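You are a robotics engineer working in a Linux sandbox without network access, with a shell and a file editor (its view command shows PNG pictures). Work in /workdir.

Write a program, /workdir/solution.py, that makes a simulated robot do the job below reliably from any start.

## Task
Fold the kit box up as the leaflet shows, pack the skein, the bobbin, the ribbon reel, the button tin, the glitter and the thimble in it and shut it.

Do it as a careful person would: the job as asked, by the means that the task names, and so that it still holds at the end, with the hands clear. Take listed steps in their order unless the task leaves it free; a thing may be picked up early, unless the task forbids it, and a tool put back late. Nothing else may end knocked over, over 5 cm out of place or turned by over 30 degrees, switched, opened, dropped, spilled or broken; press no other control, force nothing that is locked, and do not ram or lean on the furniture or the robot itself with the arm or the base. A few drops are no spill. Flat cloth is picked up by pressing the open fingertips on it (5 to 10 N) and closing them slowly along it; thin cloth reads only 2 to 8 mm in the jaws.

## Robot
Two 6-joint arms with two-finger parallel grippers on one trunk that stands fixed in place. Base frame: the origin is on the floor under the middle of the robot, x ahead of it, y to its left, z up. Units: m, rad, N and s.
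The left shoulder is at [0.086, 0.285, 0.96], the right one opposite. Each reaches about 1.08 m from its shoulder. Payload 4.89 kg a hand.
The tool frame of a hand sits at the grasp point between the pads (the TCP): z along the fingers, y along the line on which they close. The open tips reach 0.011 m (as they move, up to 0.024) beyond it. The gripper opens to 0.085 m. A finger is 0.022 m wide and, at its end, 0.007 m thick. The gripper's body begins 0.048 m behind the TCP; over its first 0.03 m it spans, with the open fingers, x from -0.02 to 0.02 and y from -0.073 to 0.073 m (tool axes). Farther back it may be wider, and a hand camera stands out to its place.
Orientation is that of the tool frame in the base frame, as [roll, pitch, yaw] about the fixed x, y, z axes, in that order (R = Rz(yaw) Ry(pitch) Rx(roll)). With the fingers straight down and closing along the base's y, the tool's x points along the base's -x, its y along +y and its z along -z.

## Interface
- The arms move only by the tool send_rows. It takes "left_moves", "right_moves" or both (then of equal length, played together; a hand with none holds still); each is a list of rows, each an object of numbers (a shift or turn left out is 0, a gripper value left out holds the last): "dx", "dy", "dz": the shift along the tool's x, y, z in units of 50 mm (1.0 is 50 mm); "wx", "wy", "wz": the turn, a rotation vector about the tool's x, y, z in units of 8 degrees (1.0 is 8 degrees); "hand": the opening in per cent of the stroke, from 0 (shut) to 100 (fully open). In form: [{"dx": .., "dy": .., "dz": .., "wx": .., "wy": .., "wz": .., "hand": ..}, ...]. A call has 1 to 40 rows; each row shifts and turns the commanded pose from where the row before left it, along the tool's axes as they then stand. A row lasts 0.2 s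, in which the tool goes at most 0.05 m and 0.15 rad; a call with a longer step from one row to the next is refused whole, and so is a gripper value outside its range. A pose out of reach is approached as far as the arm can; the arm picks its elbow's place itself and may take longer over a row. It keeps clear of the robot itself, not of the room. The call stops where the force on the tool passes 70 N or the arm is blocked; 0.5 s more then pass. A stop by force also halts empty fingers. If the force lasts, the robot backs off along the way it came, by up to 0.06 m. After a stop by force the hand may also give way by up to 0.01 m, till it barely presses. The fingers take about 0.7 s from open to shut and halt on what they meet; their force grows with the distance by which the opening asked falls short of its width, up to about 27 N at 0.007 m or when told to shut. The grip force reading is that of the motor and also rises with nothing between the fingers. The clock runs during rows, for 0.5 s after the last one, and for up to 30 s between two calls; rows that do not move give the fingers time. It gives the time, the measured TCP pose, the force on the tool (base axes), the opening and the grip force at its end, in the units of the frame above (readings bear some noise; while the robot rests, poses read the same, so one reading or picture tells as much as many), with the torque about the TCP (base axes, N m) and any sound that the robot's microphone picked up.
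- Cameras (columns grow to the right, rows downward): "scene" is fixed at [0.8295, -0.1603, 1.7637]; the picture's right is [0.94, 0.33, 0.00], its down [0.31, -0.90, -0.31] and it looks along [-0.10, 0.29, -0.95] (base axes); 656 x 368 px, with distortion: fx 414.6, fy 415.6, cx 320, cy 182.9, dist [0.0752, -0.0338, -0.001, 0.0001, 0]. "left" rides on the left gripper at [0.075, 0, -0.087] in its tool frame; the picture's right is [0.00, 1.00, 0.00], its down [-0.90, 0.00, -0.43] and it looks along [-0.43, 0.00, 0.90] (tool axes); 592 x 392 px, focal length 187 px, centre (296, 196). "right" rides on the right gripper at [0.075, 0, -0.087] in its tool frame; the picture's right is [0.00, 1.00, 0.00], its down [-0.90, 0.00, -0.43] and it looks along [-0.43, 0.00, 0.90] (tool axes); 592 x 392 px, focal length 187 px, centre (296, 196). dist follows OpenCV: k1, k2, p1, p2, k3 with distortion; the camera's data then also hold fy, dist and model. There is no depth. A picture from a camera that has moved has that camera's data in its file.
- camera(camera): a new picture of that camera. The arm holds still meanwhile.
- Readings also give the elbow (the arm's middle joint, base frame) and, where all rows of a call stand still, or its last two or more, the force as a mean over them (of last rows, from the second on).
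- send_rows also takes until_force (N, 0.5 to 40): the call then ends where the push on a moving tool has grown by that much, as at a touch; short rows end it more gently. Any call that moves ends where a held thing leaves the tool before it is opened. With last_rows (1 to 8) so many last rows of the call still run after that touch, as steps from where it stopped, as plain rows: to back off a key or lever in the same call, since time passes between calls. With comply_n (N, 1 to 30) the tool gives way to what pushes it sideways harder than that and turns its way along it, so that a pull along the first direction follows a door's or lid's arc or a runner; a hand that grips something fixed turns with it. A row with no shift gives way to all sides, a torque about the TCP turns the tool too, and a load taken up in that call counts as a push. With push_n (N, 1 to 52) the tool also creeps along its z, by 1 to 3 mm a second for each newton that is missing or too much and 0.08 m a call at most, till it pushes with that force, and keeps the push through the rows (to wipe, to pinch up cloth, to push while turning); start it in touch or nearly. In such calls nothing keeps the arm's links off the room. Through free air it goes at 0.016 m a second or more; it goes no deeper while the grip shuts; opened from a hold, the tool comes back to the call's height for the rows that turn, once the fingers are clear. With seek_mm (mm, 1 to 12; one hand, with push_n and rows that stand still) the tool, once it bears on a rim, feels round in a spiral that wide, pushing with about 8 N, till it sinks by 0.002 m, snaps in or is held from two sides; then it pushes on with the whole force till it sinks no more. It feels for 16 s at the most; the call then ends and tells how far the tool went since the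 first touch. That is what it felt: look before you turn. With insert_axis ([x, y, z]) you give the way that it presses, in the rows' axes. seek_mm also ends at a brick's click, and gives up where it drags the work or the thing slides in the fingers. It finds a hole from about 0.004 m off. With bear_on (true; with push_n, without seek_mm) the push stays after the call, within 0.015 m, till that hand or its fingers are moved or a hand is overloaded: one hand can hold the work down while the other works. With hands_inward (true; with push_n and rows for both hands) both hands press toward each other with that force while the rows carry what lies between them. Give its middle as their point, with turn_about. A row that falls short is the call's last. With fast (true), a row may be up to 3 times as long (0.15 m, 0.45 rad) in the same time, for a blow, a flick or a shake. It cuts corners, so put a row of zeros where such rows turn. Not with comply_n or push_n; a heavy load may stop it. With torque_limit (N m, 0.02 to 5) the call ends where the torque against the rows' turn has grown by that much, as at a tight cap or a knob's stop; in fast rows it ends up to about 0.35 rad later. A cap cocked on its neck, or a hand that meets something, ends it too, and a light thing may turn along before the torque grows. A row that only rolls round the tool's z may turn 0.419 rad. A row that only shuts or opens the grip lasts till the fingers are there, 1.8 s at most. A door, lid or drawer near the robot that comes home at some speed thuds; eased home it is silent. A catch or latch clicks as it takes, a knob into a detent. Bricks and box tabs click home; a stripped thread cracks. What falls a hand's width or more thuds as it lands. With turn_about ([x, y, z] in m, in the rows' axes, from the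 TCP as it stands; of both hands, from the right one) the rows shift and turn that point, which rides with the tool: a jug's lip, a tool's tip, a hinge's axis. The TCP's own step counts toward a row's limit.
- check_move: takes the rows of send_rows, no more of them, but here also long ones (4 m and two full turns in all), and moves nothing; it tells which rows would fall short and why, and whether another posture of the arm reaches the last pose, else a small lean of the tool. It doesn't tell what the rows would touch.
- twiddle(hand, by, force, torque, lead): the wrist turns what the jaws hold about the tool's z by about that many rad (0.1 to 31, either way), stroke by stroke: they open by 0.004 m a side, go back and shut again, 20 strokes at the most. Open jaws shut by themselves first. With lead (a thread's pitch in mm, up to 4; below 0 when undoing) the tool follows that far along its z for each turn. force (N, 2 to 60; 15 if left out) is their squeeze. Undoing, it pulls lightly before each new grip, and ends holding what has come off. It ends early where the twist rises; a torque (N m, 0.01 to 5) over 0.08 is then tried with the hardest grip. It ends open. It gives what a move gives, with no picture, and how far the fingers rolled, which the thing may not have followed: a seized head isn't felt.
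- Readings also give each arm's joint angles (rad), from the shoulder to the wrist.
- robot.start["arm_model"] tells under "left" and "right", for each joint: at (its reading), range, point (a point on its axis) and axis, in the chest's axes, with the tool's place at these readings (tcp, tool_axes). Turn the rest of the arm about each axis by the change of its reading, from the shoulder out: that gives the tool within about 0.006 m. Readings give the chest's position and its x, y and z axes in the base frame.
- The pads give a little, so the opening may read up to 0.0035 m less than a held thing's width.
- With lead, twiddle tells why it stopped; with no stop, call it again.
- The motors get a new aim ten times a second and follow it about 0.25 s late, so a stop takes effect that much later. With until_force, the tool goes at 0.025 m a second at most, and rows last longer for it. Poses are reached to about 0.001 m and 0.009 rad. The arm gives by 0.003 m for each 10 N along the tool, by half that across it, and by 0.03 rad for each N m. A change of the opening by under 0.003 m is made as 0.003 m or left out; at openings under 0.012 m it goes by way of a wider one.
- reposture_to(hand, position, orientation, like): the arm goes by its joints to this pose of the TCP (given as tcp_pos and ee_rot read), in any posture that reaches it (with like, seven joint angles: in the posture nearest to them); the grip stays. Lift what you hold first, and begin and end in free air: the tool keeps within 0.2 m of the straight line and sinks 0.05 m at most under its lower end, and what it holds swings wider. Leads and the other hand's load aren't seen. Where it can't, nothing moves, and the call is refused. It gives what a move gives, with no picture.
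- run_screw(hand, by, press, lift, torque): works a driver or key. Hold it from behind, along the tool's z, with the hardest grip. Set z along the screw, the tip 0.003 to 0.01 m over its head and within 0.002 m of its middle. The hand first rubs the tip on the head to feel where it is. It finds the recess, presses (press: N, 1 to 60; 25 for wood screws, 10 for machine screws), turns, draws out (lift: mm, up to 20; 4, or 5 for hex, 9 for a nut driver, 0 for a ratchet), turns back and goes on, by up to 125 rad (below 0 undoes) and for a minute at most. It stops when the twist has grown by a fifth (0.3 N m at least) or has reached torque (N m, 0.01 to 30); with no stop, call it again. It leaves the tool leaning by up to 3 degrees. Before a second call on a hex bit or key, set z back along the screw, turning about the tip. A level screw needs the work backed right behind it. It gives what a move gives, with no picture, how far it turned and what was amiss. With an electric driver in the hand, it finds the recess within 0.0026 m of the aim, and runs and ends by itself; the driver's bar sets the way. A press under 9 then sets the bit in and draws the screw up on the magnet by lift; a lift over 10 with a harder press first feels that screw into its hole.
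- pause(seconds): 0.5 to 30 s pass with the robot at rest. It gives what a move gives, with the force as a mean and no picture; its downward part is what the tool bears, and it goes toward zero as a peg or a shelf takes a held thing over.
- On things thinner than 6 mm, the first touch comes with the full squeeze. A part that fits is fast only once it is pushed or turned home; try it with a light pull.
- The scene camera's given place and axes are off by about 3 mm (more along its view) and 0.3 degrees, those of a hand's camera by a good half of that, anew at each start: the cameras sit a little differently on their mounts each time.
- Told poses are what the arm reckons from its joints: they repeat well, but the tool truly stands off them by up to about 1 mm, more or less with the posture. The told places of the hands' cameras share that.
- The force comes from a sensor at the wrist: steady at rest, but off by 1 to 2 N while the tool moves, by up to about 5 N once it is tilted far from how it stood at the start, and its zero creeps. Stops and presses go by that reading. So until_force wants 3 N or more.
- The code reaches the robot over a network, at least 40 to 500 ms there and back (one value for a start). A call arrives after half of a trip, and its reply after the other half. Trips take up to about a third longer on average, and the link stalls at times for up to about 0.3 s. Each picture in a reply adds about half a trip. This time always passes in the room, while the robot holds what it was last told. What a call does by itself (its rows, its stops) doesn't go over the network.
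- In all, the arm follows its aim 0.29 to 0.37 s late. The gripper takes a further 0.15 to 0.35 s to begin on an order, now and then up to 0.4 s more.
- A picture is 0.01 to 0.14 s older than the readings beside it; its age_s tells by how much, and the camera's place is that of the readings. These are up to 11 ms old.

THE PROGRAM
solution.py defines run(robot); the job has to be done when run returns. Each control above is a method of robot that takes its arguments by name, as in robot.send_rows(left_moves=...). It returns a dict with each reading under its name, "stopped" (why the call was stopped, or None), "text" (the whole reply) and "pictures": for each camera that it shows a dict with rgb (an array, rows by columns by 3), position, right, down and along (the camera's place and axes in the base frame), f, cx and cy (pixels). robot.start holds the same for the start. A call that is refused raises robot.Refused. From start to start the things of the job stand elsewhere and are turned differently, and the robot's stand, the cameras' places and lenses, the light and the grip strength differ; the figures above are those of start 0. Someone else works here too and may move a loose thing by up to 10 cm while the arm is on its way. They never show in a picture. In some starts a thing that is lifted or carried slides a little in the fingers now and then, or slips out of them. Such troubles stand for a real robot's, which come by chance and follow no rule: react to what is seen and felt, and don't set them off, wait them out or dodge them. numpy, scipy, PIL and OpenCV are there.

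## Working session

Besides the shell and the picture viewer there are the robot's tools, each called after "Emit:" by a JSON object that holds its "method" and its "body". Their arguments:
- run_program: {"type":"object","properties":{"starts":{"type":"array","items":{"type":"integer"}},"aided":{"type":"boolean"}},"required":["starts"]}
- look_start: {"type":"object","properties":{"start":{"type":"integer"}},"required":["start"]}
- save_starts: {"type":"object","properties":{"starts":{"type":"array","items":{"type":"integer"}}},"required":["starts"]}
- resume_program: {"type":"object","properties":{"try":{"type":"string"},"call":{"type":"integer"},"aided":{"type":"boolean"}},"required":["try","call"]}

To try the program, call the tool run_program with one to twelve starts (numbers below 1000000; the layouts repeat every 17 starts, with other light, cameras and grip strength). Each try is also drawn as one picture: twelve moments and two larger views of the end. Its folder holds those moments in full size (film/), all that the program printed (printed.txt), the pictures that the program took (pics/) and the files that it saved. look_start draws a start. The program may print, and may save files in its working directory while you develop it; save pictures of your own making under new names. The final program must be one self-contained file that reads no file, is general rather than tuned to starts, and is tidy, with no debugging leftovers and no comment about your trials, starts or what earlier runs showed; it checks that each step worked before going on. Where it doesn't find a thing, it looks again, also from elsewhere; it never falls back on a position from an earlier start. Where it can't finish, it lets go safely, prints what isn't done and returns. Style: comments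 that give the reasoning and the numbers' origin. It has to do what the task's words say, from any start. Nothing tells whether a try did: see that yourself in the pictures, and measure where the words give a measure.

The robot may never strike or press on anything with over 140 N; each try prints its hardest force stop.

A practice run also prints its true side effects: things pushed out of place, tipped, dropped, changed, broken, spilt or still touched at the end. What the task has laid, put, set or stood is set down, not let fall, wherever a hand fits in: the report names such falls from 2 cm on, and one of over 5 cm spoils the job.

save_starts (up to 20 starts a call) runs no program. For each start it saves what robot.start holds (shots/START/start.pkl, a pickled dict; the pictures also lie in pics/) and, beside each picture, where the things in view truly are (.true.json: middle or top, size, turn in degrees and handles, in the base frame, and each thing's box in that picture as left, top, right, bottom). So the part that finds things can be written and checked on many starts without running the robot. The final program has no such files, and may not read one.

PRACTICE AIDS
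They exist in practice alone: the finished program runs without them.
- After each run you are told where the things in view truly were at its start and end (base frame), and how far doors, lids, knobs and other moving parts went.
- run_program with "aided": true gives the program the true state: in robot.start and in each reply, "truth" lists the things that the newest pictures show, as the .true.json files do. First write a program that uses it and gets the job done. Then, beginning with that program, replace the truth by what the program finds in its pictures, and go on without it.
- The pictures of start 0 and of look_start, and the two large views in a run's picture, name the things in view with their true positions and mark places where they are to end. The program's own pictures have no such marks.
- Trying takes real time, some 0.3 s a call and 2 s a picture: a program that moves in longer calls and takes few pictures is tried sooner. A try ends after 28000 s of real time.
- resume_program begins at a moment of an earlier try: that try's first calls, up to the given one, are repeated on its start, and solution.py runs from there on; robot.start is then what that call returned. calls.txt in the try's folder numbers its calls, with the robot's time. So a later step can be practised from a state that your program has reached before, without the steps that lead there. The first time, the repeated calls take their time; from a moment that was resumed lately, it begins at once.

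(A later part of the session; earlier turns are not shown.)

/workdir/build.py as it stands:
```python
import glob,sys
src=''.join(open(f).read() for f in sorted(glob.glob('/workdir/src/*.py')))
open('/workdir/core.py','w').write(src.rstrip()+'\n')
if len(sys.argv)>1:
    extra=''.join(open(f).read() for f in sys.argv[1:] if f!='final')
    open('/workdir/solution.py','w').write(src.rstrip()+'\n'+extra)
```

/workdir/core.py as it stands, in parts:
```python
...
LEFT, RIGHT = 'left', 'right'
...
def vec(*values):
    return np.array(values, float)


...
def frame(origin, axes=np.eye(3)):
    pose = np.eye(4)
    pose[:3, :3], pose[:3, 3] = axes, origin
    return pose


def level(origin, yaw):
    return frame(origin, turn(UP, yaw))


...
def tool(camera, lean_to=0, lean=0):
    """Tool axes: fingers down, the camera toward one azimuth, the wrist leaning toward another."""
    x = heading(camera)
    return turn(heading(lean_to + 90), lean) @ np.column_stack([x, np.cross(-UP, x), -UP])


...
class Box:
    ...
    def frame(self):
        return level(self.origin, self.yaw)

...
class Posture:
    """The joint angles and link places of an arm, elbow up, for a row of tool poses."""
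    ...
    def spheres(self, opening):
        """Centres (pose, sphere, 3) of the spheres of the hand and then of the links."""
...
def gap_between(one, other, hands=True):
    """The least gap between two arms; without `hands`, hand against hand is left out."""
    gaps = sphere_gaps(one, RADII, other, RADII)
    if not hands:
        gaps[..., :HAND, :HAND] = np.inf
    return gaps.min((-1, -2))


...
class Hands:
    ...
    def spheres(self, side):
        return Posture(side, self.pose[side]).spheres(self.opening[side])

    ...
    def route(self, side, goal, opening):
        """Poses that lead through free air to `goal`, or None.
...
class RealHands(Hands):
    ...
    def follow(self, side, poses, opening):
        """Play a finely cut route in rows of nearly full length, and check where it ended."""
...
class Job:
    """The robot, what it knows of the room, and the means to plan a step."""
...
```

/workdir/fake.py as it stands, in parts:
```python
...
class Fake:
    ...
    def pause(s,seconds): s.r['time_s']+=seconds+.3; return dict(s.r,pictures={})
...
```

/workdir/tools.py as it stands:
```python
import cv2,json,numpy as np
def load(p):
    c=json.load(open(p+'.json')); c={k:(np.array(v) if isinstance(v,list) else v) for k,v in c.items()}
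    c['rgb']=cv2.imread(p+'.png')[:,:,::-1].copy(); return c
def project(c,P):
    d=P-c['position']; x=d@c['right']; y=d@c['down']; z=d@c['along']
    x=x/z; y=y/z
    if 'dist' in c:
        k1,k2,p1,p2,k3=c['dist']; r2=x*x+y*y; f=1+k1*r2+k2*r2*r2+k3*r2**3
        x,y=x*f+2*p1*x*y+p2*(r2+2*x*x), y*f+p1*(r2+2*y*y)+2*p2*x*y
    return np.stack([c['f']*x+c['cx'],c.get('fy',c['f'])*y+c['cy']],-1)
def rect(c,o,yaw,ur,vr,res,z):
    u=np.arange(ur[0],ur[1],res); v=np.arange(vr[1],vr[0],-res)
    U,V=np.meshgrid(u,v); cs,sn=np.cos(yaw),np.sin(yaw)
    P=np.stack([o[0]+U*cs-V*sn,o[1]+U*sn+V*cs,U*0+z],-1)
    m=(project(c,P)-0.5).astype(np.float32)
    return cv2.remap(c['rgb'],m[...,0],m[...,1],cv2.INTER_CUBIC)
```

```bash
cd /workdir && cat lib0.py
```

```text
import numpy as np, cv2, math, pickle
from scipy.spatial.transform import Rotation as Rot
np.set_printoptions(suppress=True,precision=1,linewidth=200)
def unit(v):
    v=np.asarray(v,float); return v/np.linalg.norm(v)
def rot(axis,deg): return Rot.from_rotvec(unit(axis)*np.radians(deg)).as_matrix()
def tool(cam_deg,lean_to=0,lean=0):
    """fingers down, camera toward azimuth cam_deg; wrist leaning toward azimuth lean_to"""
    x=rot([0,0,1],cam_deg)[:,0]; z=np.array([0,0,-1.]); R=np.column_stack([x,np.cross(z,x),z])
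    return rot(rot([0,0,1],lean_to)[:,1],lean)@R
def sin(d): return math.sin(math.radians(d))
def cos(d): return math.cos(math.radians(d))
class Bot:
    def __init__(s,robot,o=(0.626,0.231),yaw=13.2):
        s.r=robot; s.last=robot.start; s.o=np.array([o[0],o[1],0.74]); s.B=rot([0,0,1],yaw); s.n=0
        if 'left_tcp_pos' not in s.last: s.last=robot.pause(seconds=0.5)
        s.cmd={h:s.pose(h) for h in ('left','right')}
    def pose(s,h):
        R=Rot.from_euler('xyz',s.last[h+'_ee_rot']).as_matrix(); p=np.array(s.last[h+'_tcp_pos'])
        return s.B.T@(p-s.o)*1000, s.B.T@R
    def tip(s,h,off=(0,0,24)):
        p,R=s.pose(h); return p+R@np.array(off)
    def F(s,h): return s.B.T@np.array(s.last[h+'_ft_force'])
    def rows(s,p,R,p1,R1,step=40,turn=0.13):
        rv=Rot.from_matrix(R.T@R1).as_rotvec()
        n=max(1,math.ceil(np.linalg.norm(p1-p)/step),math.ceil(np.linalg.norm(rv)/turn))
        out=[]
        for i in range(n):
            Ri=R@Rot.from_rotvec(rv*i/n).as_matrix()
            d=Ri.T@((p1-p)/n)/50; w=np.degrees(rv/n)/8
            out.append(dict(dx=d[0],dy=d[1],dz=d[2],wx=w[0],wy=w[1],wz=w[2]))
        return out
    def send(s,h,rows,end,**kw):
        for i in range(0,len(rows),40):
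            s.last=s.r.send_rows(**{h+'_moves':[{k:float(v) for k,v in r.items()} for r in rows[i:i+40]]},**kw); s.n+=1
            if s.last['stopped']: break
        s.cmd[h]=s.pose(h) if s.last['stopped'] or 'push_n' in kw else end
        return s.last
    def say(s,h,tag='',off=(0,0,24)):
        ex=[l[:150] for l in s.last['text'].split('\n') if not l.startswith(('left','right','chest','time_s')) and 'as much as was asked' not in l]
        print(s.n,tag,h[0],'tip',s.tip(h,off),'F',s.F(h),'w',s.last[h+'_width'],'STOP' if s.last['stopped'] else '',ex or '')
    def path(s,h,pts,hand=None,step=40,off=(0,0,24),tag='',**kw):
        p,R=s.cmd[h]; rows=[]
        for q in pts:
            if isinstance(q,tuple) and len(q)==2: p1,R1=q
            else: p1,R1=q,R
            p1=np.array(p1,float)-R1@np.array(off,float)
            rows+=s.rows(p,R,p1,R1,step); p,R=p1,R1
        if hand is not None: rows[0]['hand']=hand
        s.send(h,rows,(p,R),**kw)
        if tag is not None: s.say(h,tag,off)
    def go(s,h,p1,R1=None,**kw):
        s.path(h,[(p1,s.cmd[h][1] if R1 is None else R1)],**kw)
    def by(s,h,d,step=40,hand=None,tag='',**kw):
        p,R=s.cmd[h]; e=(p+np.array(d,float),R); rows=s.rows(p,R,*e,step)
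        if hand is not None: rows[0]['hand']=hand
        s.send(h,rows,e,**kw)
        if tag is not None: s.say(h,tag)
    def look(s,c,only=None):
        r=s.r.camera(camera=c); s.n+=1
        T=r.get('truth') or []
        if isinstance(T,dict): T=T.get('things',T)
        out=[]
        for t in T:
            if 'now' in t and abs(t['now'])>0.6: out.append(f"{t['name'][8:]}={t['now']:.0f}")
            elif t['name']=='kit box': out.append(f"BOX {s.B.T@(np.array(t['centre'])-s.o)*1000} y{t['yaw']} t{t['tilt']}")
        print(s.n,'look',c,'; '.join(out)); return r
L,R='left','right'
V=lambda *a:np.array(a,float)
UP=V(0,0,1)
def az(v): return math.degrees(math.atan2(v[1],v[0]))
def reframe(b,o,yaw):
    W={h:(b.B@p+b.o*1000,b.B@Rr) for h,(p,Rr) in b.cmd.items()}
    b.o=np.array([o[0],o[1],0.74]); b.B=rot(UP,yaw)
    b.cmd={h:(b.B.T@(p-b.o*1000),b.B.T@Rr) for h,(p,Rr) in W.items()}
def reloc(b,c='scene'):
    T=b.look(c)['truth']; T=T.get('things',T) if isinstance(T,dict) else T
    box=[t for t in T if t['name']=='kit box'][0]; A=[V(0,0)]; P=[V(*box['centre'][:2])]
    for t in T:
        k={'kit box right side':(0,91.5),'kit box left side':(0,-91.5),'kit box front wall':(86.5,0),'kit box back wall':(-86.5,0)}.get(t['name'])
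        if k: A.append(V(*k)/1000); P.append(V(*t['pivot'][:2]))
    A=np.array(A); P=np.array(P); a=A-A.mean(0); p=P-P.mean(0)
    y=math.degrees(math.atan2((a[:,0]*p[:,1]-a[:,1]*p[:,0]).sum(),(a*p).sum())) if len(A)>2 else box['yaw']-90
    y=(y+box['yaw']-90)/2
    o=P.mean(0)-rot(UP,y)[:2,:2]@A.mean(0); reframe(b,o,y); print('frame',np.round(o*1000,1),round(y,2))
def reach(w): return 24-57.2+math.sqrt(57.5**2-(w/2-5.5)**2)
def wait(b,h,t): b.last=b.r.pause(seconds=t); b.n+=1; b.say(h,'held')
def hold(b,h,uv,Rt,z=3):
    drop=abs(Rt[2,0])*11+abs(Rt[2,1])*7
    b.path(h,[(V(*uv,90),Rt),(V(*uv,z+drop+6),Rt)],hand=0,tag=None)
    b.go(h,V(*uv,z+drop-12),step=9,tag='hold')
def up(b,h,z=110):
    p=b.cmd[h][0]+b.cmd[h][1]@V(0,0,24); b.go(h,V(p[0],p[1],z),tag=None)
def panel(H,out,r,t,face=0,n=UP): return H+r*(out*cos(t)+n*sin(t))+face*(n*cos(t)-out*sin(t))
def pry(b,h,H,out,r,Rt,pen=7.5,to=50):
    off=V(0,0,24)-11*np.sign(Rt[:,0]@out)*V(1,0,0)
    E=panel(H,out,r,0); E[2]=0
    b.path(h,[(E+out*7+UP*80,Rt),E+out*7+UP*6],off=off,hand=0,tag=None)
    b.path(h,[E+out*6-UP*1.5,E+out*2-UP*1.5,E-out*pen-UP*1.5],step=4,off=off,tag='bite')
    b.path(h,[panel(H,out,r-pen,t,-2.5) for t in np.linspace(0,to,11)[1:]],off=off,tag='pry')
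    return off
def over(b,h,H,out,r,off,t0,t1,rho,secs):
    P=[panel(H,out,r+8,52,-2),panel(H,out,r+10,t0)+V(0,0,-4),panel(H,out,r+10,t0)*V(1,1,0)+V(0,0,5)]
    for t in np.arange(t0,t1,7).tolist()+[t1]:
        q=panel(H,out,r,t,-1.5)-UP*(r-rho) if t<90 else panel(H,out,rho,t,-1.5)
        q[2]=max(q[2],4); P.append(q)
    b.path(h,P,off=off,step=20,tag='over'); wait(b,h,secs)
    b.path(h,[panel(H,out,rho,t,-2) for t in np.arange(t1,90,-15)]+[panel(H,out,rho,90,-25),panel(H,out,rho,90,-25)+UP*50],off=off,step=20,tag=None)
def side(b,h,s,Rt,u=0):
    H=V(u,s*91.5,1.5); out=V(0,s,0)
    off=pry(b,h,H,out,50.7,Rt); over(b,h,H,out,50.7,off,20,137,41,5)
def support(Rt,d):
    return 11*abs(Rt[:,0]@d)+7.5*abs(Rt[:,1]@d)
def ear(b,h,s,e,Rt,t1=150,secs=2):
    H=V(e*83,s*94,18); out=V(e,0,0); n=V(0,-s,0)
    def at(t,rho=38,gap=0):
        m=-(n*cos(t)-out*sin(t)); return panel(H,out,rho,t,0,n)+m*(1.5+gap+support(Rt,m))
    b.path(h,[(at(0,gap=16)+UP*70,Rt),at(0,gap=16)],tag=None)
    b.path(h,[at(t) for t in np.arange(0,t1+1,10)],tag=f'ear{s}{e}',step=12)
    b.look(h)
    wait(b,h,secs)
    b.path(h,[at(t) for t in np.arange(t1,75,-20)]+[at(70),at(70)+UP*70],tag=None,step=25)
    b.look(h)
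def hpath(b,h,pts,tag=''):
    """pts: (tcp,R,opening mm), one row each (split if long)"""
    p,Rr=b.cmd[h]; rows=[]
    for p1,R1,w in pts:
        rs=b.rows(p,Rr,p1,R1,30); rs[0]['hand']=min(100,max(0,w/0.85)); rows+=rs; p,Rr=p1,R1
    b.send(h,rows,(p,Rr)); b.say(h,tag)
def front(b,h,Rt,v=0):
    H=V(86.5,v,1.5); out=V(1,0,0); r=105.5
    off=V(0,-7*np.sign(Rt[:,1]@out),24)
    E=V(192,v,0); pen=4.5
    b.path(h,[(E+out*7+UP*80,Rt),E+out*7+UP*6],off=off,hand=0,tag=None)
    b.path(h,[E+out*6-UP*1.5,E+out*2-UP*1.5,E-out*pen-UP*1.5],step=4,off=off,tag='bite')
    b.path(h,[panel(H,out,r-pen,t,-2.5) for t in np.linspace(0,20,7)[1:]],off=off,tag='pry'); b.look(h)
    b.path(h,[panel(H,out,r-pen,t,-2.5) for t in np.linspace(20,42,6)[1:]],off=off,tag='pry'); b.look(h)
    b.path(h,[panel(H,out,r+8,42,-2),panel(H,out,r+10,18),V(202,v,6)],off=off,step=20,tag='out'); b.look(h)
    b.path(h,[panel(H,out,r,t,-1.5)-UP*min(14,panel(H,out,r,t)[2]-5) for t in np.arange(12,98,6)],off=off,step=20,tag='up'); b.look(h)
    T=V(86.5,v,53)
    b.path(h,[panel(T,UP,42,t,-1.5,-out) for t in np.arange(20,81,10)],off=off,step=20,tag='over'); b.look(h)
    return off
def roll(b,h,Rt,v=0):
    def at(uB,z,w): return (V(uB+w/2,v,z+reach(w)),Rt,w)
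    hpath(b,h,[at(52.5,61,w) for w in (12,20,28,36,44,44)],'open'); b.look(h)
    def down(be):
        u=83-36*cos(be)-1.5*sin(be)-3*be/90; return at(u,53-36*sin(be)+1.5*cos(be),90-u+3*cos(be))
    for grp in ((0,10,20,30),(38,46,54),(60,66,72),(78,84,90)):
        hpath(b,h,[down(be) for be in grp],f'down{grp[-1]}'); b.look(h)
    hpath(b,h,[(V(83.2,v,17+24),Rt,0)],'pinch'); wait(b,h,2); b.look(h)
    b.by(h,[0,0,0],hand=40); up(b,h); b.look(h)
def front(b,h,Rt,v=0):
    H=V(86.5,v,1.5); out=V(1,0,0); H1=V(140,v,1.5)
    off=V(0,-7*np.sign(Rt[:,1]@out),24)
    E=V(192,v,0); pen=7.5
    b.path(h,[(E+out*7+UP*80,Rt),E+out*7+UP*6],off=off,hand=0,tag=None)
    b.path(h,[E+out*6-UP*1.5,E+out*2-UP*1.5,E-out*pen-UP*1.5],step=4,off=off,tag='bite')
    b.path(h,[panel(H1,out,52-pen,t,-2.5) for t in np.linspace(0,30,7)[1:]],off=off,tag='pry'); b.look(h)
    b.path(h,[panel(H1,out,52-pen,t,-2.5) for t in np.linspace(30,62,6)[1:]],off=off,tag='pry'); b.look(h)
    b.path(h,[panel(H1,out,60,62,-2),panel(H1,out,62,28),V(202,v,4)],off=off,step=20,tag='out'); b.look(h)
    r=102
    for ts in ((8,14,20,26,32),(38,44,50,56,62),(68,74,80,86,92,98,104)):
        b.path(h,[panel(H,out,r-(t>20)*3,t,-1.5)-UP*min(14,panel(H,out,r,t)[2]-5) for t in ts],off=off,step=20,tag='up'); b.look(h)
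    T=V(86.5,v,53)
    b.path(h,[panel(T,UP,42,t,-1.5,-out) for t in np.arange(40,81,10)],off=off,step=20,tag='over'); b.look(h)
    return off
_look=Bot.look
def look2(s,c,only=('wall','left side','right side')):
    r=s.r.camera(camera=c); s.n+=1
    T=r.get('truth') or []; T=T.get('things',T) if isinstance(T,dict) else T
    out=[f"{t['name'][8:]}={t['now']:.0f}" for t in T if 'now' in t and abs(t['now'])>0.6 and any(o in t['name'] for o in s.only)]
    out+=[f"BOX {s.B.T@(np.array(t['centre'])-s.o)*1000} y{t['yaw']} t{t['tilt']}" for t in T if t['name']=='kit box']
    print(s.n,'  look',c,'; '.join(sorted(out))); return r
Bot.look=look2; Bot.only=('',)
def front(b,h,Rt,v=0):
    H=V(86.5,v,1.5); out=V(1,0,0); H1=V(140,v,1.5)
    off=V(0,-7*np.sign(Rt[:,1]@out),24)
    E=V(192,v,0); pen=7.5
    b.path(h,[(E+out*7+UP*80,Rt),E+out*7+UP*6],off=off,hand=0,tag=None)
    b.path(h,[E+out*6-UP*1.5,E+out*2-UP*1.5,E-out*pen-UP*1.5],step=4,off=off,tag='bite')
    b.path(h,[panel(H1,out,52-pen,t,-2.5) for t in np.linspace(0,62,12)[1:]],off=off,tag='pry')
    b.path(h,[panel(H1,out,60,62,-2),panel(H1,out,62,28),V(202,v,4)],off=off,step=20,tag='out')
    r=102; T=V(86.5,v,53)
    b.path(h,[panel(H,out,r-(t>20)*3,t,-1.5)-UP*min(14,panel(H,out,r,t)[2]-5) for t in range(8,105,6)]+[panel(T,UP,42,t,-1.5,-out) for t in np.arange(40,81,10)],off=off,step=20,tag='over'); b.look(h)
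    return off
def side(b,h,s,Rt,u=0,t1=156):
    H=V(u,s*91.5,1.5); out=V(0,s,0)
    off=pry(b,h,H,out,50.7,Rt); over(b,h,H,out,50.7,off,20,t1,41,5)
def over(b,h,H,out,r,off,t0,t1,rho,secs):
    P=[panel(H,out,r+8,52,-2),panel(H,out,r+10,t0)+V(0,0,-4),panel(H,out,r+10,t0)*V(1,1,0)+V(0,0,5)]
    for t in np.arange(t0,t1,7).tolist()+[t1]:
        q=panel(H,out,r,t,-1.5)-UP*(r-rho) if t<90 else panel(H,out,rho,t,-1.5)
        q[2]=max(q[2],4); P.append(q)
    b.path(h,P,off=off,step=20,tag='over'); b.look(h); wait(b,h,secs-1)
    b.path(h,[panel(H,out,rho,t,-2) for t in np.arange(t1,100,-15)]+[panel(H,out,rho,95,-20),panel(H,out,rho,95,-20)+UP*50],off=off,step=20,tag=None)
def ear(b,h,s,e,Rt,t1=150,secs=2,t0=-30):
    H=V(e*83,s*92.5,18); out=V(e,0,0); n=V(0,-s,0)
    def at(t,rho=38,gap=0):
        m=-(n*cos(t)-out*sin(t)); return panel(H,out,rho,t,0,n)+m*(1.5+gap+support(Rt,m))
    b.path(h,[(at(t0,gap=8)+UP*70,Rt),at(t0,gap=8)]+[at(t) for t in np.arange(t0,t1+1,12)],tag=f'ear{s}{e}',step=30)
    wait(b,h,secs)
    b.path(h,[at(t) for t in np.arange(t1,75,-20)]+[at(70),at(70)+UP*70],tag=None,step=25)
STATE=None
_init=Bot.__init__
def init2(s,robot,*a,**k):
    _init(s,robot,*a,**k)
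    if STATE:
        extra=s.last is not robot.start
        s.n=STATE['n']+extra; s.o=np.array(STATE['o']); s.B=np.array(STATE['B']); s.cmd={h:(np.array(p),np.array(r)) for h,(p,r) in STATE['cmd'].items()}
def keep(s):
    open('state.txt','a').write(repr(dict(n=s.n,o=s.o.tolist(),B=s.B.tolist(),cmd={h:(p.tolist(),r.tolist()) for h,(p,r) in s.cmd.items()}))+'\n')
Bot.__init__=init2
def wrap(name):
    f=getattr(Bot,name)
    def g(s,*a,**k):
        r=f(s,*a,**k); keep(s); return r
    setattr(Bot,name,g)
wrap('send'); wrap('look')
_wait=wait
def wait(b,h,t): _wait(b,h,t); keep(b)
def side(b,h,s,Rt,u=0,t1=172):
    H=V(u,s*91.5,1.5); out=V(0,s,0)
    off=pry(b,h,H,out,50.7,Rt); over(b,h,H,out,50.7,off,20,t1,43,5)
def side(b,h,s,Rt,u=0,t1=164):
    H=V(u,s*91.5,1.5); out=V(0,s,0)
    off=pry(b,h,H,out,50.7,Rt); over(b,h,H,out,50.7,off,20,t1,43,5)
def ear(b,h,s,e,cam,t1=140,secs=2,t0=-40):
    H=V(e*83,s*91.5,9); out=V(e,0,0); n=V(0,-s,0)
    def at(t,rho=40,gap=0,z=0):
        m=-(n*cos(t)-out*sin(t)); Rt=tool(cam,az(m),np.interp(t,[0,100],[4,11]))
        return (panel(H,out,rho,t,0,n)+m*(1.5+gap+support(Rt,m))+UP*z,Rt)
    b.path(h,[at(t0,gap=8,z=75),at(t0,gap=8)]+[at(t) for t in np.arange(t0,t1+1,15)],tag=f'ear{s}{e}',step=30)
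    b.look(h)
    wait(b,h,secs)
    b.path(h,[at(t) for t in np.arange(t1,75,-20)]+[at(65),at(65,z=75)],tag=None,step=25)
def roll2(b,A,B_):
    off=V(0,7*np.sign(tool(90)[0,1]),24)
    b.path(A,[(V(47,0,57),tool(90,150,8))],step=10,tag='lean'); b.look(A)
    Rr=tool(180,-90,30); offr=V(0,7*np.sign(-Rr[2,1]),24)
    b.path(B_,[V(-30,-50,85),(V(30,-70,90),Rr),V(81,-32,80)],tag='round')
    for z in (54,48,42):
        b.path(B_,[V(80,-28,z)],off=offr,step=5,tag=f'z{z}'); b.look(A)
    def c(be,rho=37,deep=2.):
        Hh=V(80,0,53.5)
        return Hh+rho*V(-cos(be),0,-sin(be))+(1.5-deep)*V(-sin(be),0,cos(be))
    for grp in ((5,15,25),(35,45),(55,65),(75,82),(90,),):
        b.path(A,[(c(be,38),tool(90,170,8+be/8)) for be in grp],off=off,step=10,tag=f'b{grp[-1]}'); b.say(B_); b.look(A)
    b.by(A,[3,0,0],tag='more'); b.look(A)
    b.by(A,[3,0,0],tag='more'); b.look(A)
def roll3(b,A,B_,v=-10):
    off=V(-11,0,24)
    b.path(A,[(V(46,v,58),tool(135,180,8)),(V(46,v,57),tool(180,180,15))],step=10,tag='lean'); b.look(A)
    Rr=tool(180,-90,30); offr=V(0,7*np.sign(-Rr[2,1]),24); Rs=tool(130,-90,30)
    b.path(B_,[V(-30,-90,85),(V(30,-110,90),Rr),V(94,v-50,80),V(95,v,70)],tag='round')
    for u,z in ((93,57),(88,51),(84,46),(81,42)):
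        b.path(B_,[V(u,v,z)],off=offr,step=4,tag=f'z{z}'); b.look(A)
    def c(be,rho=37,deep=2.):
        Hh=V(80,v,53.5+3*max(0,be-60)/30)
        return Hh+rho*V(-cos(be),0,-sin(be))+(1.5-deep)*V(-sin(be),0,cos(be))
    def down(*grp):
        b.path(A,[(c(be,40),tool(180,180,15+be/9)) for be in grp],off=off,step=10,tag=f'b{grp[-1]}'); b.say(B_); b.look(A)
    down(5,15,25); down(35,45,55)
    b.path(B_,[(V(83,v,44),Rs)],off=offr,tag='rolled'); b.look(A)
    down(65,72); down(80,85); down(90)
    b.by(A,[3,0,0],tag='more'); b.look(A)
    b.path(B_,[(V(83,v,43),Rr)],off=offr,tag='flat'); b.look(A)
    b.by(A,[2,0,-2],tag='more'); b.look(A)
    b.by(B_,[-1,0,-4],tag='more'); b.look(A)
    b.by(A,[-25,0,0],tag='away'); b.look(A)
    b.by(B_,[0,0,40],tag='away'); b.look(A)
def side(b,h,s,Rt,u=0,t1=168):
    H=V(u,s*91.5,1.5); out=V(0,s,0)
    off=pry(b,h,H,out,50.7,Rt); over(b,h,H,out,50.7,off,20,t1,43,5)
def ear(b,h,s,e,cam,t1=162,secs=3,t0=-48):
    H=V(e*83,s*91.5,9); out=V(e,0,0); n=V(0,-s,0)
    def at(t,rho=40,gap=0,z=0):
        m=-(n*cos(t)-out*sin(t)); Rt=tool(cam,az(m),np.interp(t,[0,100],[4,11]))
        return (panel(H,out,rho,t,0,n)+m*(1.5+gap+support(Rt,m))+UP*z,Rt)
    b.path(h,[at(t0,gap=8,z=75),at(t0,gap=8)]+[at(t) for t in np.arange(t0,t1+1,15)],tag=f'ear{s}{e}',step=30)
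    b.look(h)
    wait(b,h,secs)
    b.path(h,[at(t) for t in np.arange(t1,85,-20)]+[at(72),at(72,z=75)],tag=None,step=25)
def front(b,h,Rt,v=0):
    H=V(86.5,v,1.5); out=V(1,0,0); H1=V(140,v,1.5)
    off=V(-11*np.sign(Rt[:,0]@out),0,24)
    E=V(192,v,0); pen=7.5
    b.path(h,[(E+out*7+UP*80,Rt),E+out*7+UP*6],off=off,hand=0,tag=None)
    b.path(h,[E+out*6-UP*1.5,E+out*2-UP*1.5,E-out*pen-UP*1.5],step=4,off=off,tag='bite')
    b.path(h,[panel(H1,out,52-pen,t,-2.5) for t in np.linspace(0,62,12)[1:]],off=off,tag='pry')
    b.path(h,[panel(H1,out,60,62,-2),panel(H1,out,62,28),V(202,v,4)],off=off,step=20,tag='out')
    r=102; T=V(86.5,v,53)
    b.path(h,[panel(H,out,r-(t>20)*3,t,-1.5)-UP*min(14,panel(H,out,r,t)[2]-5) for t in range(8,105,6)]+[panel(T,UP,42,t,-1.5,-out) for t in np.arange(40,81,10)],off=off,step=20,tag='over'); b.look(h)
    return off
def roll4(b,A,B_,v=0):
    off=V(-11,0,24)
    b.path(A,[(V(48,v,58),tool(180,180,15))],step=10,tag='lean'); b.look(A)
    Rr=tool(180,-90,30); offr=V(0,7*np.sign(-Rr[2,1]),24); Rs=tool(130,-90,30)
    b.path(B_,[V(-30,-100,75),(V(30,-120,90),Rr),V(86,v-50,80),V(86,v,70)],tag='round')
    for u,z in ((85,52),(84,43)):
        b.path(B_,[V(u,v,z)],off=offr,step=5,tag=f'z{z}'); b.look(A)
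    def c(be,rho=37,deep=2.):
        Hh=V(80,v,53.5+3*max(0,be-60)/30)
        return Hh+rho*V(-cos(be),0,-sin(be))+(1.5-deep)*V(-sin(be),0,cos(be))
    def down(*grp):
        b.path(A,[(c(be,40),tool(180,180,15+be/9)) for be in grp],off=off,step=10,tag=f'b{grp[-1]}'); b.say(B_); b.look(A)
    down(5,15,25); down(35,45,55); wait(b,A,2)
    b.path(B_,[(V(84,v,44),Rs)],off=offr,tag='rolled'); b.look(A)
    down(65,72); down(80,85); down(90)
    b.by(A,[2,0,0],tag='more'); b.look(A)
    b.path(B_,[(V(83,v,42),tool(160,-90,30))],off=offr,tag='half'); b.look(A)
    b.path(B_,[(V(82,v,40),Rr)],off=offr,tag='flat'); b.look(A)
    b.by(A,[2,0,-2],tag='more'); b.look(A)
def roll5(b,A,B_,v=15,w=-25):
    off=V(-11,0,24)
    b.path(A,[(V(48,v,58),tool(180,180,18))],step=10,tag='lean'); b.look(A)
    Rr=tool(180,-90,30); offr=V(0,-7,24); Rs=tool(130,-90,30)
    b.path(B_,[V(-35,-35,75),(V(20,-110,100),Rs),V(92,w-50,85),V(92,w,70)],tag='round')
    b.path(B_,[V(86,w,52),V(84,w,40)],off=offr,step=5,tag='press'); b.look(A)
    def c(be,rho=37,deep=2.):
        Hh=V(80.5,v,56)
        return Hh+rho*V(-cos(be),0,-sin(be))+(1.5-deep)*V(-sin(be),0,cos(be))
    def down(*grp):
        b.path(A,[(c(be,42),tool(180,180,18+be/9)) for be in grp],off=off,step=10,tag=f'b{grp[-1]}'); b.say(B_); b.look(A)
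    down(5,15,25); down(35,45,55); down(65,72); down(80,85); down(90)
    b.by(A,[3,0,-2],tag='more'); b.look(A)
    b.path(B_,[(V(83,w,39),tool(155,-90,30))],off=offr,tag='half'); b.look(A)
    b.path(B_,[(V(82,w,37),Rr)],off=offr,tag='flat'); b.look(A)
    b.by(A,[2,0,-2],tag='more'); b.look(A)
    b.by(A,[-25,0,0],tag='away'); b.look(A)
    b.by(B_,[0,0,50],tag='away'); b.look(A)
def roll6(b,A,B_,v=8,w=-17):
    off=V(-11,0,24)
    b.path(A,[(V(48,v,58),tool(180,180,20))],step=10,tag='lean')
    Rr=tool(180,-90,30); offr=V(0,-7,24); Rs=tool(130,-90,30)
    b.path(B_,[V(-35,-35,75),(V(20,-110,100),Rs),V(92,w-50,85),V(92,w,70)],tag='round')
    b.path(B_,[V(86,w,52),V(83,w,34)],off=offr,step=6,tag='press'); b.look(A)
    def c(be,rho=37,deep=2.):
        Hh=V(80.5,v,54)
        return Hh+rho*V(-cos(be),0,-sin(be))+(1.5-deep)*V(-sin(be),0,cos(be))
    b.path(A,[(c(be,42+be/20),tool(180,180,20+be/7)) for be in range(5,70,10)],off=off,step=10,tag='b65'); b.say(B_); b.look(A)
    for u,z in ((68,14),(73,17),(77,19),(81,21),(84,22),(87,22)):
        b.path(A,[V(u,v,z)],off=off,step=5,tag=f'u{u}'); b.say(B_); b.look(A)
    b.path(A,[V(84,v,12)],off=off,step=3,tag='drag'); b.look(A)
    b.path(B_,[(V(81,w,34),Rr)],off=offr,tag='flat'); b.look(A)
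    b.by(A,[-25,0,3],tag='away'); b.look(A)
    b.by(B_,[0,0,60],tag='away'); b.look(A)
def both(b,pts,offs,tag='',step=10):
    """pts: list of {hand:(tip,R)}"""
    cur=dict(b.cmd); rows={L:[],R:[]}
    for P in pts:
        nxt={h:((np.array(P[h][0],float)-P[h][1]@offs[h],P[h][1]) if h in P else cur[h]) for h in (L,R)}
        n=max(len(b.rows(*cur[h],*nxt[h],step)) for h in (L,R))
        for h in (L,R):
            (p,Ra),(p1,R1)=cur[h],nxt[h]; rv=Rot.from_matrix(Ra.T@R1).as_rotvec()
            for i in range(n):
                d=(Ra@Rot.from_rotvec(rv*i/n).as_matrix()).T@((p1-p)/n)/50; w=np.degrees(rv/n)/8
                rows[h].append(dict(zip(('dx','dy','dz','wx','wy','wz'),map(float,[*d,*w]))))
        cur=nxt
    b.last=b.r.send_rows(left_moves=rows[L],right_moves=rows[R]); b.n+=1
    b.cmd={h:b.pose(h) for h in (L,R)} if b.last['stopped'] else cur
    keep(b); b.say(L,tag,offs[L]); b.say(R,tag,offs[R])
def roll7(b,A,B_,v=-6,w=-11):
    off=V(-11,0,24)
    b.path(A,[(V(48,v,58),tool(180,180,22))],step=10,tag='lean')
    Rr=tool(180,-90,30); offr=V(0,-7,24); Rs=tool(130,-90,30)
    b.path(B_,[V(-35,-35,75),(V(20,-120,100),Rs),V(92,w-50,85),V(92,w,70)],tag='round')
    b.path(B_,[V(86,w,52),V(83,w,34)],off=offr,step=6,tag='press'); b.look(A)
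    def c(be,rho=37,deep=2.):
        Hh=V(80.5,v,54)
        return Hh+rho*V(-cos(be),0,-sin(be))+(1.5-deep)*V(-sin(be),0,cos(be))
    b.path(A,[(c(be,42+be/20),tool(180,180,22+be/7)) for be in range(5,70,10)],off=off,step=10,tag='b65'); b.say(B_); b.look(A)
    Ra=b.cmd[A][1]; offs={A:off,B_:offr}
    for u,z,ub in ((68,14,80),(73,17,78),(77,19,77),(81,21,76),(84,22,75),(87,22,74),(89,21,73)):
        both(b,[{A:(V(u,v,z),Ra),B_:(V(ub,w,34),Rs)}],offs,f'u{u}',5); b.look(A)
    both(b,[{A:(V(84,v,12),Ra),B_:(V(78,w,34),Rs)}],offs,'drag',3); b.look(A)
    b.path(B_,[(V(79,w,34),Rr)],off=offr,tag='flat'); b.look(A)
    both(b,[{A:(V(55,v,17),Ra),B_:(V(84,w,34),Rr)}],offs,'away',10); b.look(A)
    b.by(B_,[0,0,60],tag='away'); b.look(A)
def flap(b,h,H,out,r,Rt,t1,secs=4):
    off=pry(b,h,H,out,r,Rt,pen=7)
    P=[panel(H,out,r+8,52,-2),panel(H,out,r+10,20)+V(0,0,-4),panel(H,out,r+10,20)*V(1,1,0)+V(0,0,4)]
    rho=r-9
    for t in np.arange(20,t1,7).tolist()+[t1]:
        q=panel(H,out,r,t,-1.5)-UP*(r-rho) if t<90 else panel(H,out,rho,t,-1.5)
        q[2]=max(q[2],4); P.append(q)
    b.path(h,P,off=off,step=20,tag='over'); b.look(h); wait(b,h,secs)
    b.path(h,[panel(H,out,rho,t,-2) for t in np.arange(t1,100,-15)]+[panel(H,out,rho,95,-20),panel(H,out,rho,95,-20)+UP*60],off=off,step=20,tag=None); b.look(h)
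def lift(b,h,f=71,top=92,v=25):
    Hb=V(-86.5,v,1.5)
    def at(phi,dep=22):
        lean=np.interp(phi,[0,92],[f-90,50]); d=V(sin(lean),0,cos(lean))
        K=panel(Hb,V(-1,0,0),214.5,phi)
        return (K+d*(42.5-dep),tool(90,0,lean))
    b.path(h,[at(0,-50),at(0)],hand=40,tag='at flap')
    b.by(h,[0,0,0],hand=0,tag='grip')
    for grp in ((5,10,15,20,25,30),(36,42,48,54,60),(66,72,78,84,top)):
        b.path(h,[at(p) for p in grp],step=25,tag=f'phi{grp[-1]}'); b.look(h)
    wait(b,h,3); b.look('scene')
    b.path(h,[at(p) for p in (84,76,68)],step=25,tag='back'); b.look(h)
    b.by(h,[0,0,0],hand=50,tag='open')
    b.path(h,[at(68,-50)],tag='off'); b.look(h)
def lift(b,h,s,top=95):
    Hb=V(-86.5,s*87,1.5)
    def at(phi,z=16):
        lean=phi-35; K=panel(Hb,V(-1,0,0),138,phi,16)
        return (K+V(sin(lean),0,cos(lean))*(z-16),tool(180,0,lean))
    b.path(h,[at(0,90),at(0)],hand=40,tag='at wing')
    b.by(h,[0,0,0],hand=0,tag='grip')
    for grp in ((5,10,15,20,25,30),(36,42,48,54,60),(66,72,78,84,top)):
        b.path(h,[at(p) for p in grp],step=25,tag=f'phi{grp[-1]}'); b.look(h)
    wait(b,h,3); b.look('scene')
    b.path(h,[at(p) for p in (84,76,68,60,52,45)],step=25,tag='back'); b.look(h)
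    b.by(h,[0,0,0],hand=50,tag='open')
    b.path(h,[at(45,100)],tag='off'); b.look(h)
def shut(b,h,v=20):
    Rt=tool(90); off=V(0,7*np.sign(Rt[0,1]),24); Hb=V(-86.5,v,1.5); Hl=V(-86.5,v,53); m=V(-1,0,0)
    b.path(h,[(V(-310,v,220),Rt),V(-310,v,75)],off=off,hand=0,tag='behind'); b.look(h)
    b.path(h,[panel(Hb,m,216,p)-UP*22 for p in range(30,91,6)],off=off,step=25,tag='p90'); b.look(h)
    for grp in ((96,102,110,118),(126,134,142),(150,156),(162,),(168,),(174,),(180,),(182,)):
        b.path(h,[panel(Hl,m,140,p,-1.5) for p in grp],off=off,step=15,tag=f'p{grp[-1]}'); b.look(R)
def shut(b,X,Y,vx=45,vy=-35,f0=71):
    Rt=tool(90); off=V(0,7*np.sign(Rt[0,1]),24); Hb=V(-86.5,vx,1.5); Hl=V(-86.5,vx,53); m=V(-1,0,0)
    b.path(X,[(V(-310,vx,220),Rt),V(-310,vx,75)]+[panel(Hb,m,216,p)-UP*22 for p in range(30,91,6)]+[panel(Hl,m,140,p,-1.5) for p in (96,102,110,118,126,134)],off=off,hand=0,step=25,tag='p134'); b.look(Y)
    Ry=tool(0,-60,22)
    b.path(Y,[V(100,-45,80),V(150,-80,110),(V(150,vy,140),Ry)],tag='free'); b.look(Y)
    b.path(X,[(panel(Hl,m,120,142,-1.5),tool(90,120,10)),(panel(Hl,m,90,152,-1.5),tool(90,120,22))],off=off,step=15,tag='p152'); b.look(Y)
    offy=V(-11,0,24); Hy=V(-86.5,vy,53)
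    def at(e,f,r=22,gap=0):
        K=panel(Hy,-m,163,e); return panel(K,-m,r,e-f,1.5+gap)
    b.path(Y,[at(28,f0,gap=25),at(28,f0),at(24,f0+3)],off=offy,step=12,tag='on flap'); b.look(Y)
    Rb=tool(90,120,10)
    b.path(X,[panel(Hl,m,70,152,-25),(V(-105,10,85),Rb),V(-105,10,40),V(-89,10,40)],off=off,step=20,tag='backstop'); b.look(Y)
    for grp in (((21,80),(19,90)),((18,97),(17,103)),((14,103),),((11,103),),((9,100),)):
        b.path(Y,[at(e,f,r=22 if e>12 else 20) for e,f in grp],off=offy,step=8,tag=f'tuck{grp[-1]}',); b.say(X); b.look(Y)
    b.by(Y,[25,0,5],tag='let go'); b.look(Y); wait(b,Y,2); b.look(Y)
    b.path(Y,[V(105,vy,120),V(50,vy,120),V(50,vy,80)],tag='above')
    for z in (66,58,54,52):
        b.path(Y,[V(50,vy,z+2)],step=8,tag=f'z{z}'); b.look(Y)
    wait(b,Y,3)
    b.by(Y,[0,0,50],tag='up'); b.look(Y)
    b.by(X,[-25,0,0],tag='away'); b.by(X,[-20,0,60],tag=None); b.look(X); b.look(Y); wait(b,Y,10); b.look(Y); b.look(X)
def tuck(b,X,Y,vx=15,vy=-10,f0=71,a=42):
    Rx=tool(90,150,18); off=V(0,7*np.sign(tool(90)[0,1]),24); Hl=V(-86.5,vx,53); m=V(-1,0,0)
    def lid(a,e):
        n=V(-sin(e),0,cos(e)); return (panel(Hl,-m,a,e,1.5+support(Rx,n)),Rx)
    b.path(X,[lid(90,28),lid(60,23),lid(a,19)],step=15,tag='slid'); wait(b,X,1); b.look(Y)
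    offy=V(-11,0,24); Hy=V(-86.5,vy,53); Ry=tool(0,-50,22)
    def at(e,f,r=31,gap=0):
        K=panel(Hy,-m,163,e); return (panel(K,-m,r,e-f,1.5+gap),Ry)
    b.path(Y,[at(19,f0,gap=25)],off=offy,step=22,tag='near flap'); wait(b,Y,1); b.look(Y)
    for f in (80,92,104):
        b.path(Y,[at(19,f)],off=offy,step=8,tag=f'f{f}'); wait(b,Y,1); b.say(X); b.look(Y)
    for e in (15,11,7):
        b.path(X,[lid(a,e)],step=3,tag=f'e{e}'); b.say(Y); b.look(Y)
    b.by(Y,[25,0,5],tag='let go'); wait(b,X,1); b.look(Y)
    for e in (3,0,-3):
        b.path(X,[lid(a,e)],step=3,tag=f'e{e}'); b.look(Y)
    b.path(X,[lid(80,-2),lid(130,-1.5)],step=15,tag='slid'); wait(b,X,5); b.look(Y)
    b.by(X,[0,0,8],step=2,tag='up'); b.look(Y)
    b.by(X,[0,0,50],step=8,tag='up'); b.look(Y); wait(b,X,10); b.look(Y); b.look(X)
def shut2(b,X,Y,vx=0,vy=-5,a=55):
    Rt=tool(90); off=V(0,7*np.sign(Rt[0,1]),24); Hb=V(-86.5,vx,1.5); Hl=V(-86.5,vx,53); m=V(-1,0,0)
    def lid(a,e,lean=15): return (panel(Hl,-m,a,e,1.5),tool(90,180,lean))
    def eps():
        t=b.tip(X,off)-Hl; return math.degrees(math.atan2(t[2],t[0])-math.asin(1.5/math.hypot(t[0],t[2])))
    b.path(X,[(V(-310,vx,220),Rt),V(-310,vx,75)]+[panel(Hb,m,216,p)-UP*22 for p in range(30,91,6)]+[lid(140,84,3),lid(140,76,7),lid(135,66,11),lid(110,55),lid(80,46),lid(a,39)],off=off,hand=0,step=20,tag='e39'); b.look(Y)
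    Ry=tool(0,-30,14); offy=V(-11,0,24)
    b.path(Y,[V(100,-35,70),V(150,-60,90),(V(150,vy,75),Ry)],tag='free'); b.look(Y)
    b.path(X,[lid(a,e,12) for e in (34,29,24,18)],off=off,step=6,tag='e19'); print(eps()); b.look(Y)
    b.path(Y,[V(112,vy,63),V(90,vy,63),V(73.5,vy,61)],off=offy,step=8,tag='pushed'); b.say(X,'',off); print(eps()); b.look(Y)
    for e in (13,8,4):
        b.path(X,[lid(a,e,10)],off=off,step=3,tag=f'e{e}'); print(eps()); b.say(Y,'',offy); b.look(Y)
        if eps()<11: break
    b.by(Y,[30,0,5],tag='let go'); b.say(X,'',off); b.look(Y)
    for e in (2,-3,-6):
        b.path(X,[lid(a,e,8)],off=off,step=3,tag=f'e{e}'); print(eps()); b.look(Y)
        if eps()<0.5: break
    wait(b,X,4)
    b.by(X,[0,0,20],step=4,tag='up'); b.look(Y)
    b.by(X,[0,0,50],step=20,tag='up'); b.look(Y); wait(b,X,10); b.look(Y); b.look(X)
def shut3(b,X,Y,vx=50,vy=-25,f0=71):
    Rt=tool(90); off=V(0,7*np.sign(Rt[0,1]),24); Hb=V(-86.5,vx,1.5); Hl=V(-86.5,vx,53); m=V(-1,0,0)
    def lid(a,e,lean=0): return (panel(Hl,-m,a,e,1.5+11*sin(lean)),tool(90,90,lean))
    b.path(X,[(V(-310,vx,220),Rt),V(-310,vx,75)]+[panel(Hb,m,216,p)-UP*22 for p in range(30,91,6)]+[lid(140,e,(90-e)*0.4) for e in (84,76,66,56,48,41)],off=off,hand=0,step=20,tag='e41'); b.look(Y)
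    b.path(Y,[V(100,-35,70),V(150,-70,110),(V(130,vy-40,170),tool(-90))],tag='free'); b.look(Y)
    b.path(X,[lid(140,e,22) for e in (35,29)],off=off,step=8,tag='e29'); b.look(Y)
    Hy=V(-86.5,vy,53)
    def strad(U,D,lift=0):
        d=D-U; w=np.linalg.norm(d); Rr=tool(-90,0,math.degrees(math.atan2(-d[2],d[0])))
        return ((U+D)/2-Rr[:,2]*reach(w)+UP*lift,Rr,w)
    def at(e,f,r=23,p=42,lift=0):
        K=panel(Hy,-m,163,e); return strad(panel(Hy,-m,163-p,e,1.5),panel(K,-m,r,e-f,1.5),lift)
    hpath(b,Y,[at(28,f0,lift=45),at(28,f0,lift=45),at(28,f0,lift=25),at(28,f0,lift=10),at(28,f0),at(25,f0+3),at(22,f0+7)],'on corner'); b.look(Y)
    Rb=tool(180,180,8)
    b.path(X,[(lid(140,29,22)[0]+V(-10,10,25),tool(90,90,22)),(V(-60,vx+30,130),tool(135,120,15)),(V(-125,vy,90),Rb)],tag='behind')
    b.path(X,[V(-112,vy,38),V(-104,vy,38),V(-97,vy,38)],off=(0,0,reach(70)),hand=82,step=10,tag='backstop'); b.look(Y)
    for grp in (((20,84),(19,92)),((18,98),(18,104)),((15,104),(12,104)),((9,104,20),)):
        hpath(b,Y,[at(*g) for g in grp],f'tuck{grp[-1]}'); b.say(X); b.look(Y)
    for e,D in ((6,V(84,vy,60)),(3,V(90,vy,59)),(0,V(94,vy,58)),(-1.5,V(94,vy,57))):
        hpath(b,Y,[strad(panel(Hy,-m,121,e,1.5),D)],f'e{e}'); b.say(X); b.look(Y)
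    wait(b,Y,5)
    b.by(Y,[0,0,10],step=3,tag='up'); b.look(Y)
    b.by(Y,[0,0,50],tag='up'); b.look(Y)
    b.by(X,[-25,0,0],step=5,tag='away'); b.by(X,[-20,0,60],tag=None); b.look(X); b.look(Y); wait(b,Y,15); b.look(Y); b.look(X)
```

```bash
cd /workdir && tail -30 runs/033_start0/log.txt; python lay.py; ls runs/030_start0 runs/029_start0; cat solution.py | tail -5 | head -1; cat e.py | head -80
```

```text
1 t1 L[ 611.9  392.  1045.6] F[ 0. -0. -0.] w85 R[ 545.9 -127.6 1046.1] F[ 0. -0. -0.] w85  
2 t8 L[-13.5  46.6 148.4] F[ 0. -0.  0.] w85  
3   pic left true@[-0.5  0.2] 0.1 tilt0
4 t13 L[-13.1 -46.  148.6] F[-1.  0.  0.] w85  
5   pic left true@[-0.5  0.2] 0.1 tilt0
6 t15 L[-167.7   58.4  314.8] F[ 1. -0. -0.] w85  
7 t18 R[-13.1 -46.1 149. ] F[0. 0. 0.] w85  
8   pic right true@[-0.5  0.2] 0.1 tilt0
9 t23 R[-13.1  36.9 149.3] F[ 0. -1. -0.] w85  
10 t24   
Traceback (most recent call last):
  File "solution.py", line 1235, in run
    try: f(robot)
         ~^^^^^^^
  File "solution.py", line 1249, in run
    p=job.view(carry(b.frame,(-30,0,0)),260 if room.leaflet is not None else 430,[side],[b.yaw+cam+d for d in (0,-20,20)])
  File "solution.py", line 1173, in view
    self.begin(way)
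    ~~~~~~~~~~^^^^^
  File "solution.py", line 1155, in begin
    self.hands.travel(goals)
    ~~~~~~~~~~~~~~~~~^^^^^^^
  File "solution.py", line 653, in travel
    self.follow(side, routes[side], goals[side][1])
    ~~~~~~~~~~~^^^^^^^^^^^^^^^^^^^^^^^^^^^^^^^^^^^^
  File "solution.py", line 687, in follow
    raise Trouble(f'the {side} arm did not get where it was sent')
<run_path>.Trouble: the right arm did not get where it was sent

0 [0.626, 0.231] 13.0 ([0.735, 0.502], 2.0) 7
1 [0.568, 0.358] -4.0 None 6
2 [0.621, 0.357] 9.0 None 6
3 [0.58, 0.221] 13.0 ([0.575, 0.493], 1.0) 7
4 [0.645, 0.358] -4.0 ([0.783, 0.642], 4.0) 7
5 [0.651, -0.152] -37.0 ([0.895, 0.031], -51.0) 7
6 [0.659, 0.279] -11.0 ([0.718, 0.532], -4.0) 7
7 [0.685, -0.117] -31.0 ([0.92, 0.065], -43.0) 7
8 [0.616, 0.268] 1.0 ([0.755, 0.626], 9.0) 7
9 [0.608, 0.242] 1.0 ([0.737, 0.572], 8.0) 7
10 [0.677, -0.132] -11.0 None 6
11 [0.549, 0.365] 11.0 None 6
12 [0.639, 0.273] 7.0 ([0.747, 0.59], 11.0) 7
13 [0.631, -0.159] -78.0 None 6
14 [0.65, 0.323] -5.0 ([0.613, 0.632], -11.0) 7
15 [0.655, 0.314] 7.0 ([0.789, 0.584], 5.0) 7
16 [0.617, 0.22] 27.0 ([0.645, 0.545], -1.0) 7
runs/029_start0:
calls.txt
film
film.png
pics
printed.txt
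solution.py
state.txt

runs/030_start0:
calls.txt
film
film.png
pics
printed.txt
solution.py
state.txt
        T.update(TRUTH)
def run(robot):
    b=Bot(robot); b.only=('wing','flap','lid','back wall')
    shut3(b,L,R)
    b.look('scene')
```

```bash
cd /workdir && cat runs/033_start0/calls.txt | cut -c1-300; python - <<'E'
from dev import *
R=pickle.load(open('runs/033_start0/rec.pkl','rb'))
for r in R: print(r['n'],[ (k,np.round(r[k],3).tolist()) for k in r if 'joint' in k or 'tcp' in k])
E
```

```text
1 1.4 s send_rows
2 7.8 s send_rows
3 8.0 s camera
4 12.9 s send_rows
5 13.1 s camera
6 15.3 s send_rows
7 18.1 s send_rows
8 18.1 s camera
9 22.8 s send_rows
10 23.9 s pause
3 [('left_tcp_pos', [0.603, 0.273, 0.913]), ('left_joint angles', [0.024, 0.279, 0.0, 1.866, 2.145, 1.573, 1.473]), ('right_tcp_pos', [0.546, -0.128, 1.07]), ('right_joint angles', [0.304, 0.154, 0.0, 1.592, 1.744, 1.571, 0.304]), ("left joints allow a turn about the tool's z of", [4.538, -1.571])]
5 [('left_tcp_pos', [0.624, 0.183, 0.914]), ('left_joint angles', [0.178, 0.386, 0.0, 1.716, 2.098, 1.573, -0.815]), ('right_tcp_pos', [0.546, -0.128, 1.07]), ('right_joint angles', [0.304, 0.154, 0.0, 1.592, 1.744, 1.571, 0.304]), ("left joints allow a turn about the tool's z of", [2.094, -3.84])]
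8 [('left_tcp_pos', [0.45, 0.25, 1.08]), ('left_joint angles', [0.093, -0.199, 0.0, 1.909, 1.709, 1.574, -0.819]), ('right_tcp_pos', [0.624, 0.183, 0.914]), ('right_joint angles', [0.656, 0.887, 0.0, 0.873, 1.759, 1.569, 1.649]), ("right joints allow a turn about the tool's z of", [1.396, -4.712])]
```

View /workdir/runs/033_start0/film.png

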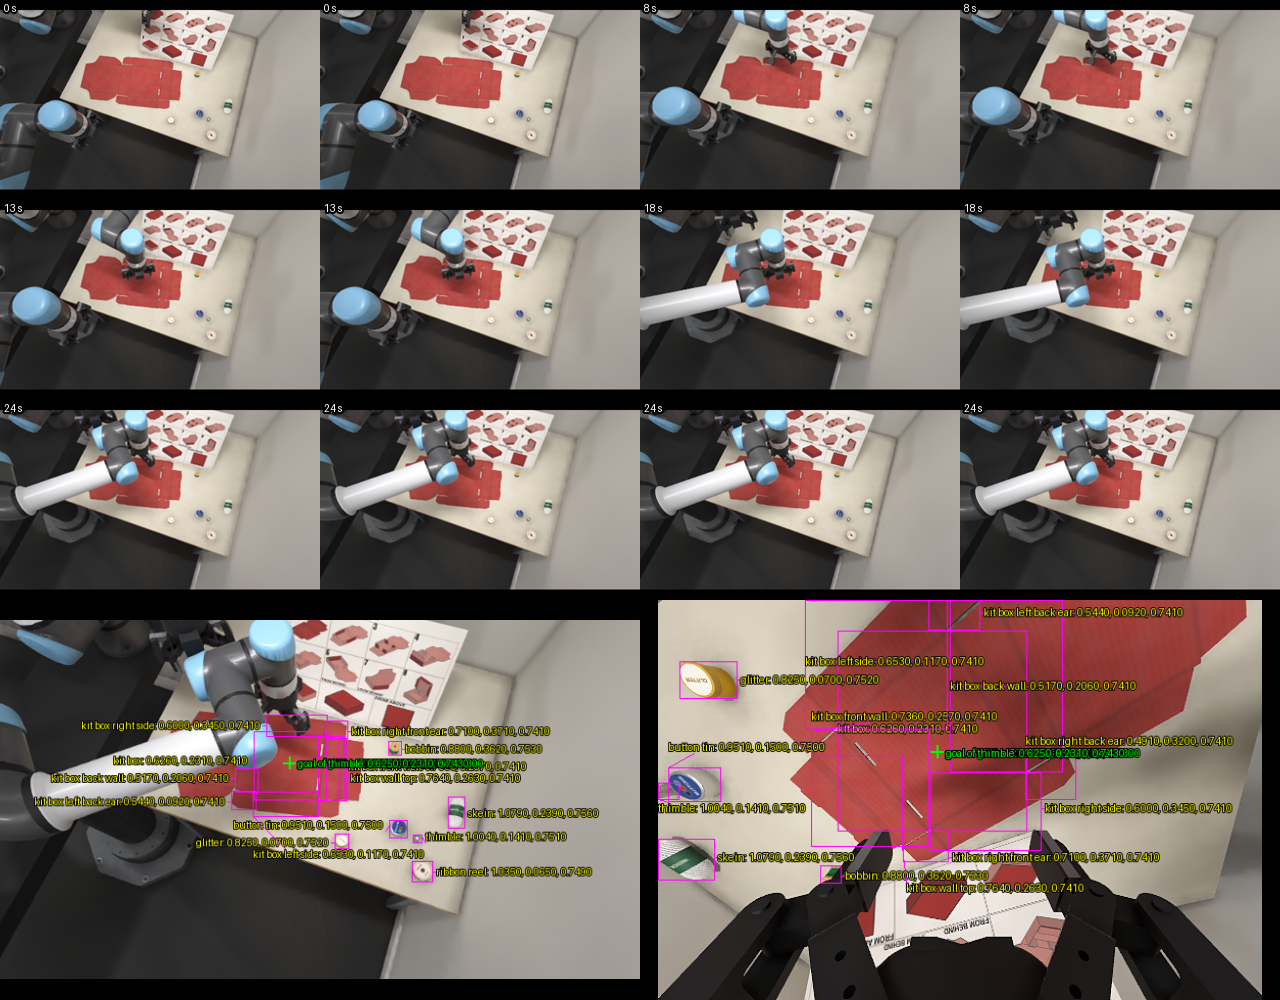

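```bash
cd /workdir && cat > d_x.py <<'E'
@guarded
def run(robot):
    class R:
        Refused=robot.Refused
        start=robot.pause(seconds=0.5)
        def __getattr__(s,k): return getattr(robot,k)
    job=Job(R()); H=job.hands; room=job.room; JOB[0]=job
    room.leaflet=level(vec(735,430,740),2)
    goal=frame(vec(603,273,914),tool(13-90))
    P=H.route(RIGHT,goal,85)
    print(len(P),Posture(RIGHT,P).joints[::5].round(2).tolist())
    print(gap_between(Posture(RIGHT,P).spheres(85),H.spheres(LEFT)).round(0))
    c=H.call
    def call(control,**kw):
        if control=='send_rows': print(robot.check_move(**kw)['text'][:600])
        r=c(control,**kw); print(r['right_joint angles']); return r
    H.call=call
    H.follow(RIGHT,P,85)
E
python build.py d_log.py d_x.py
```

```text
(no output)
```

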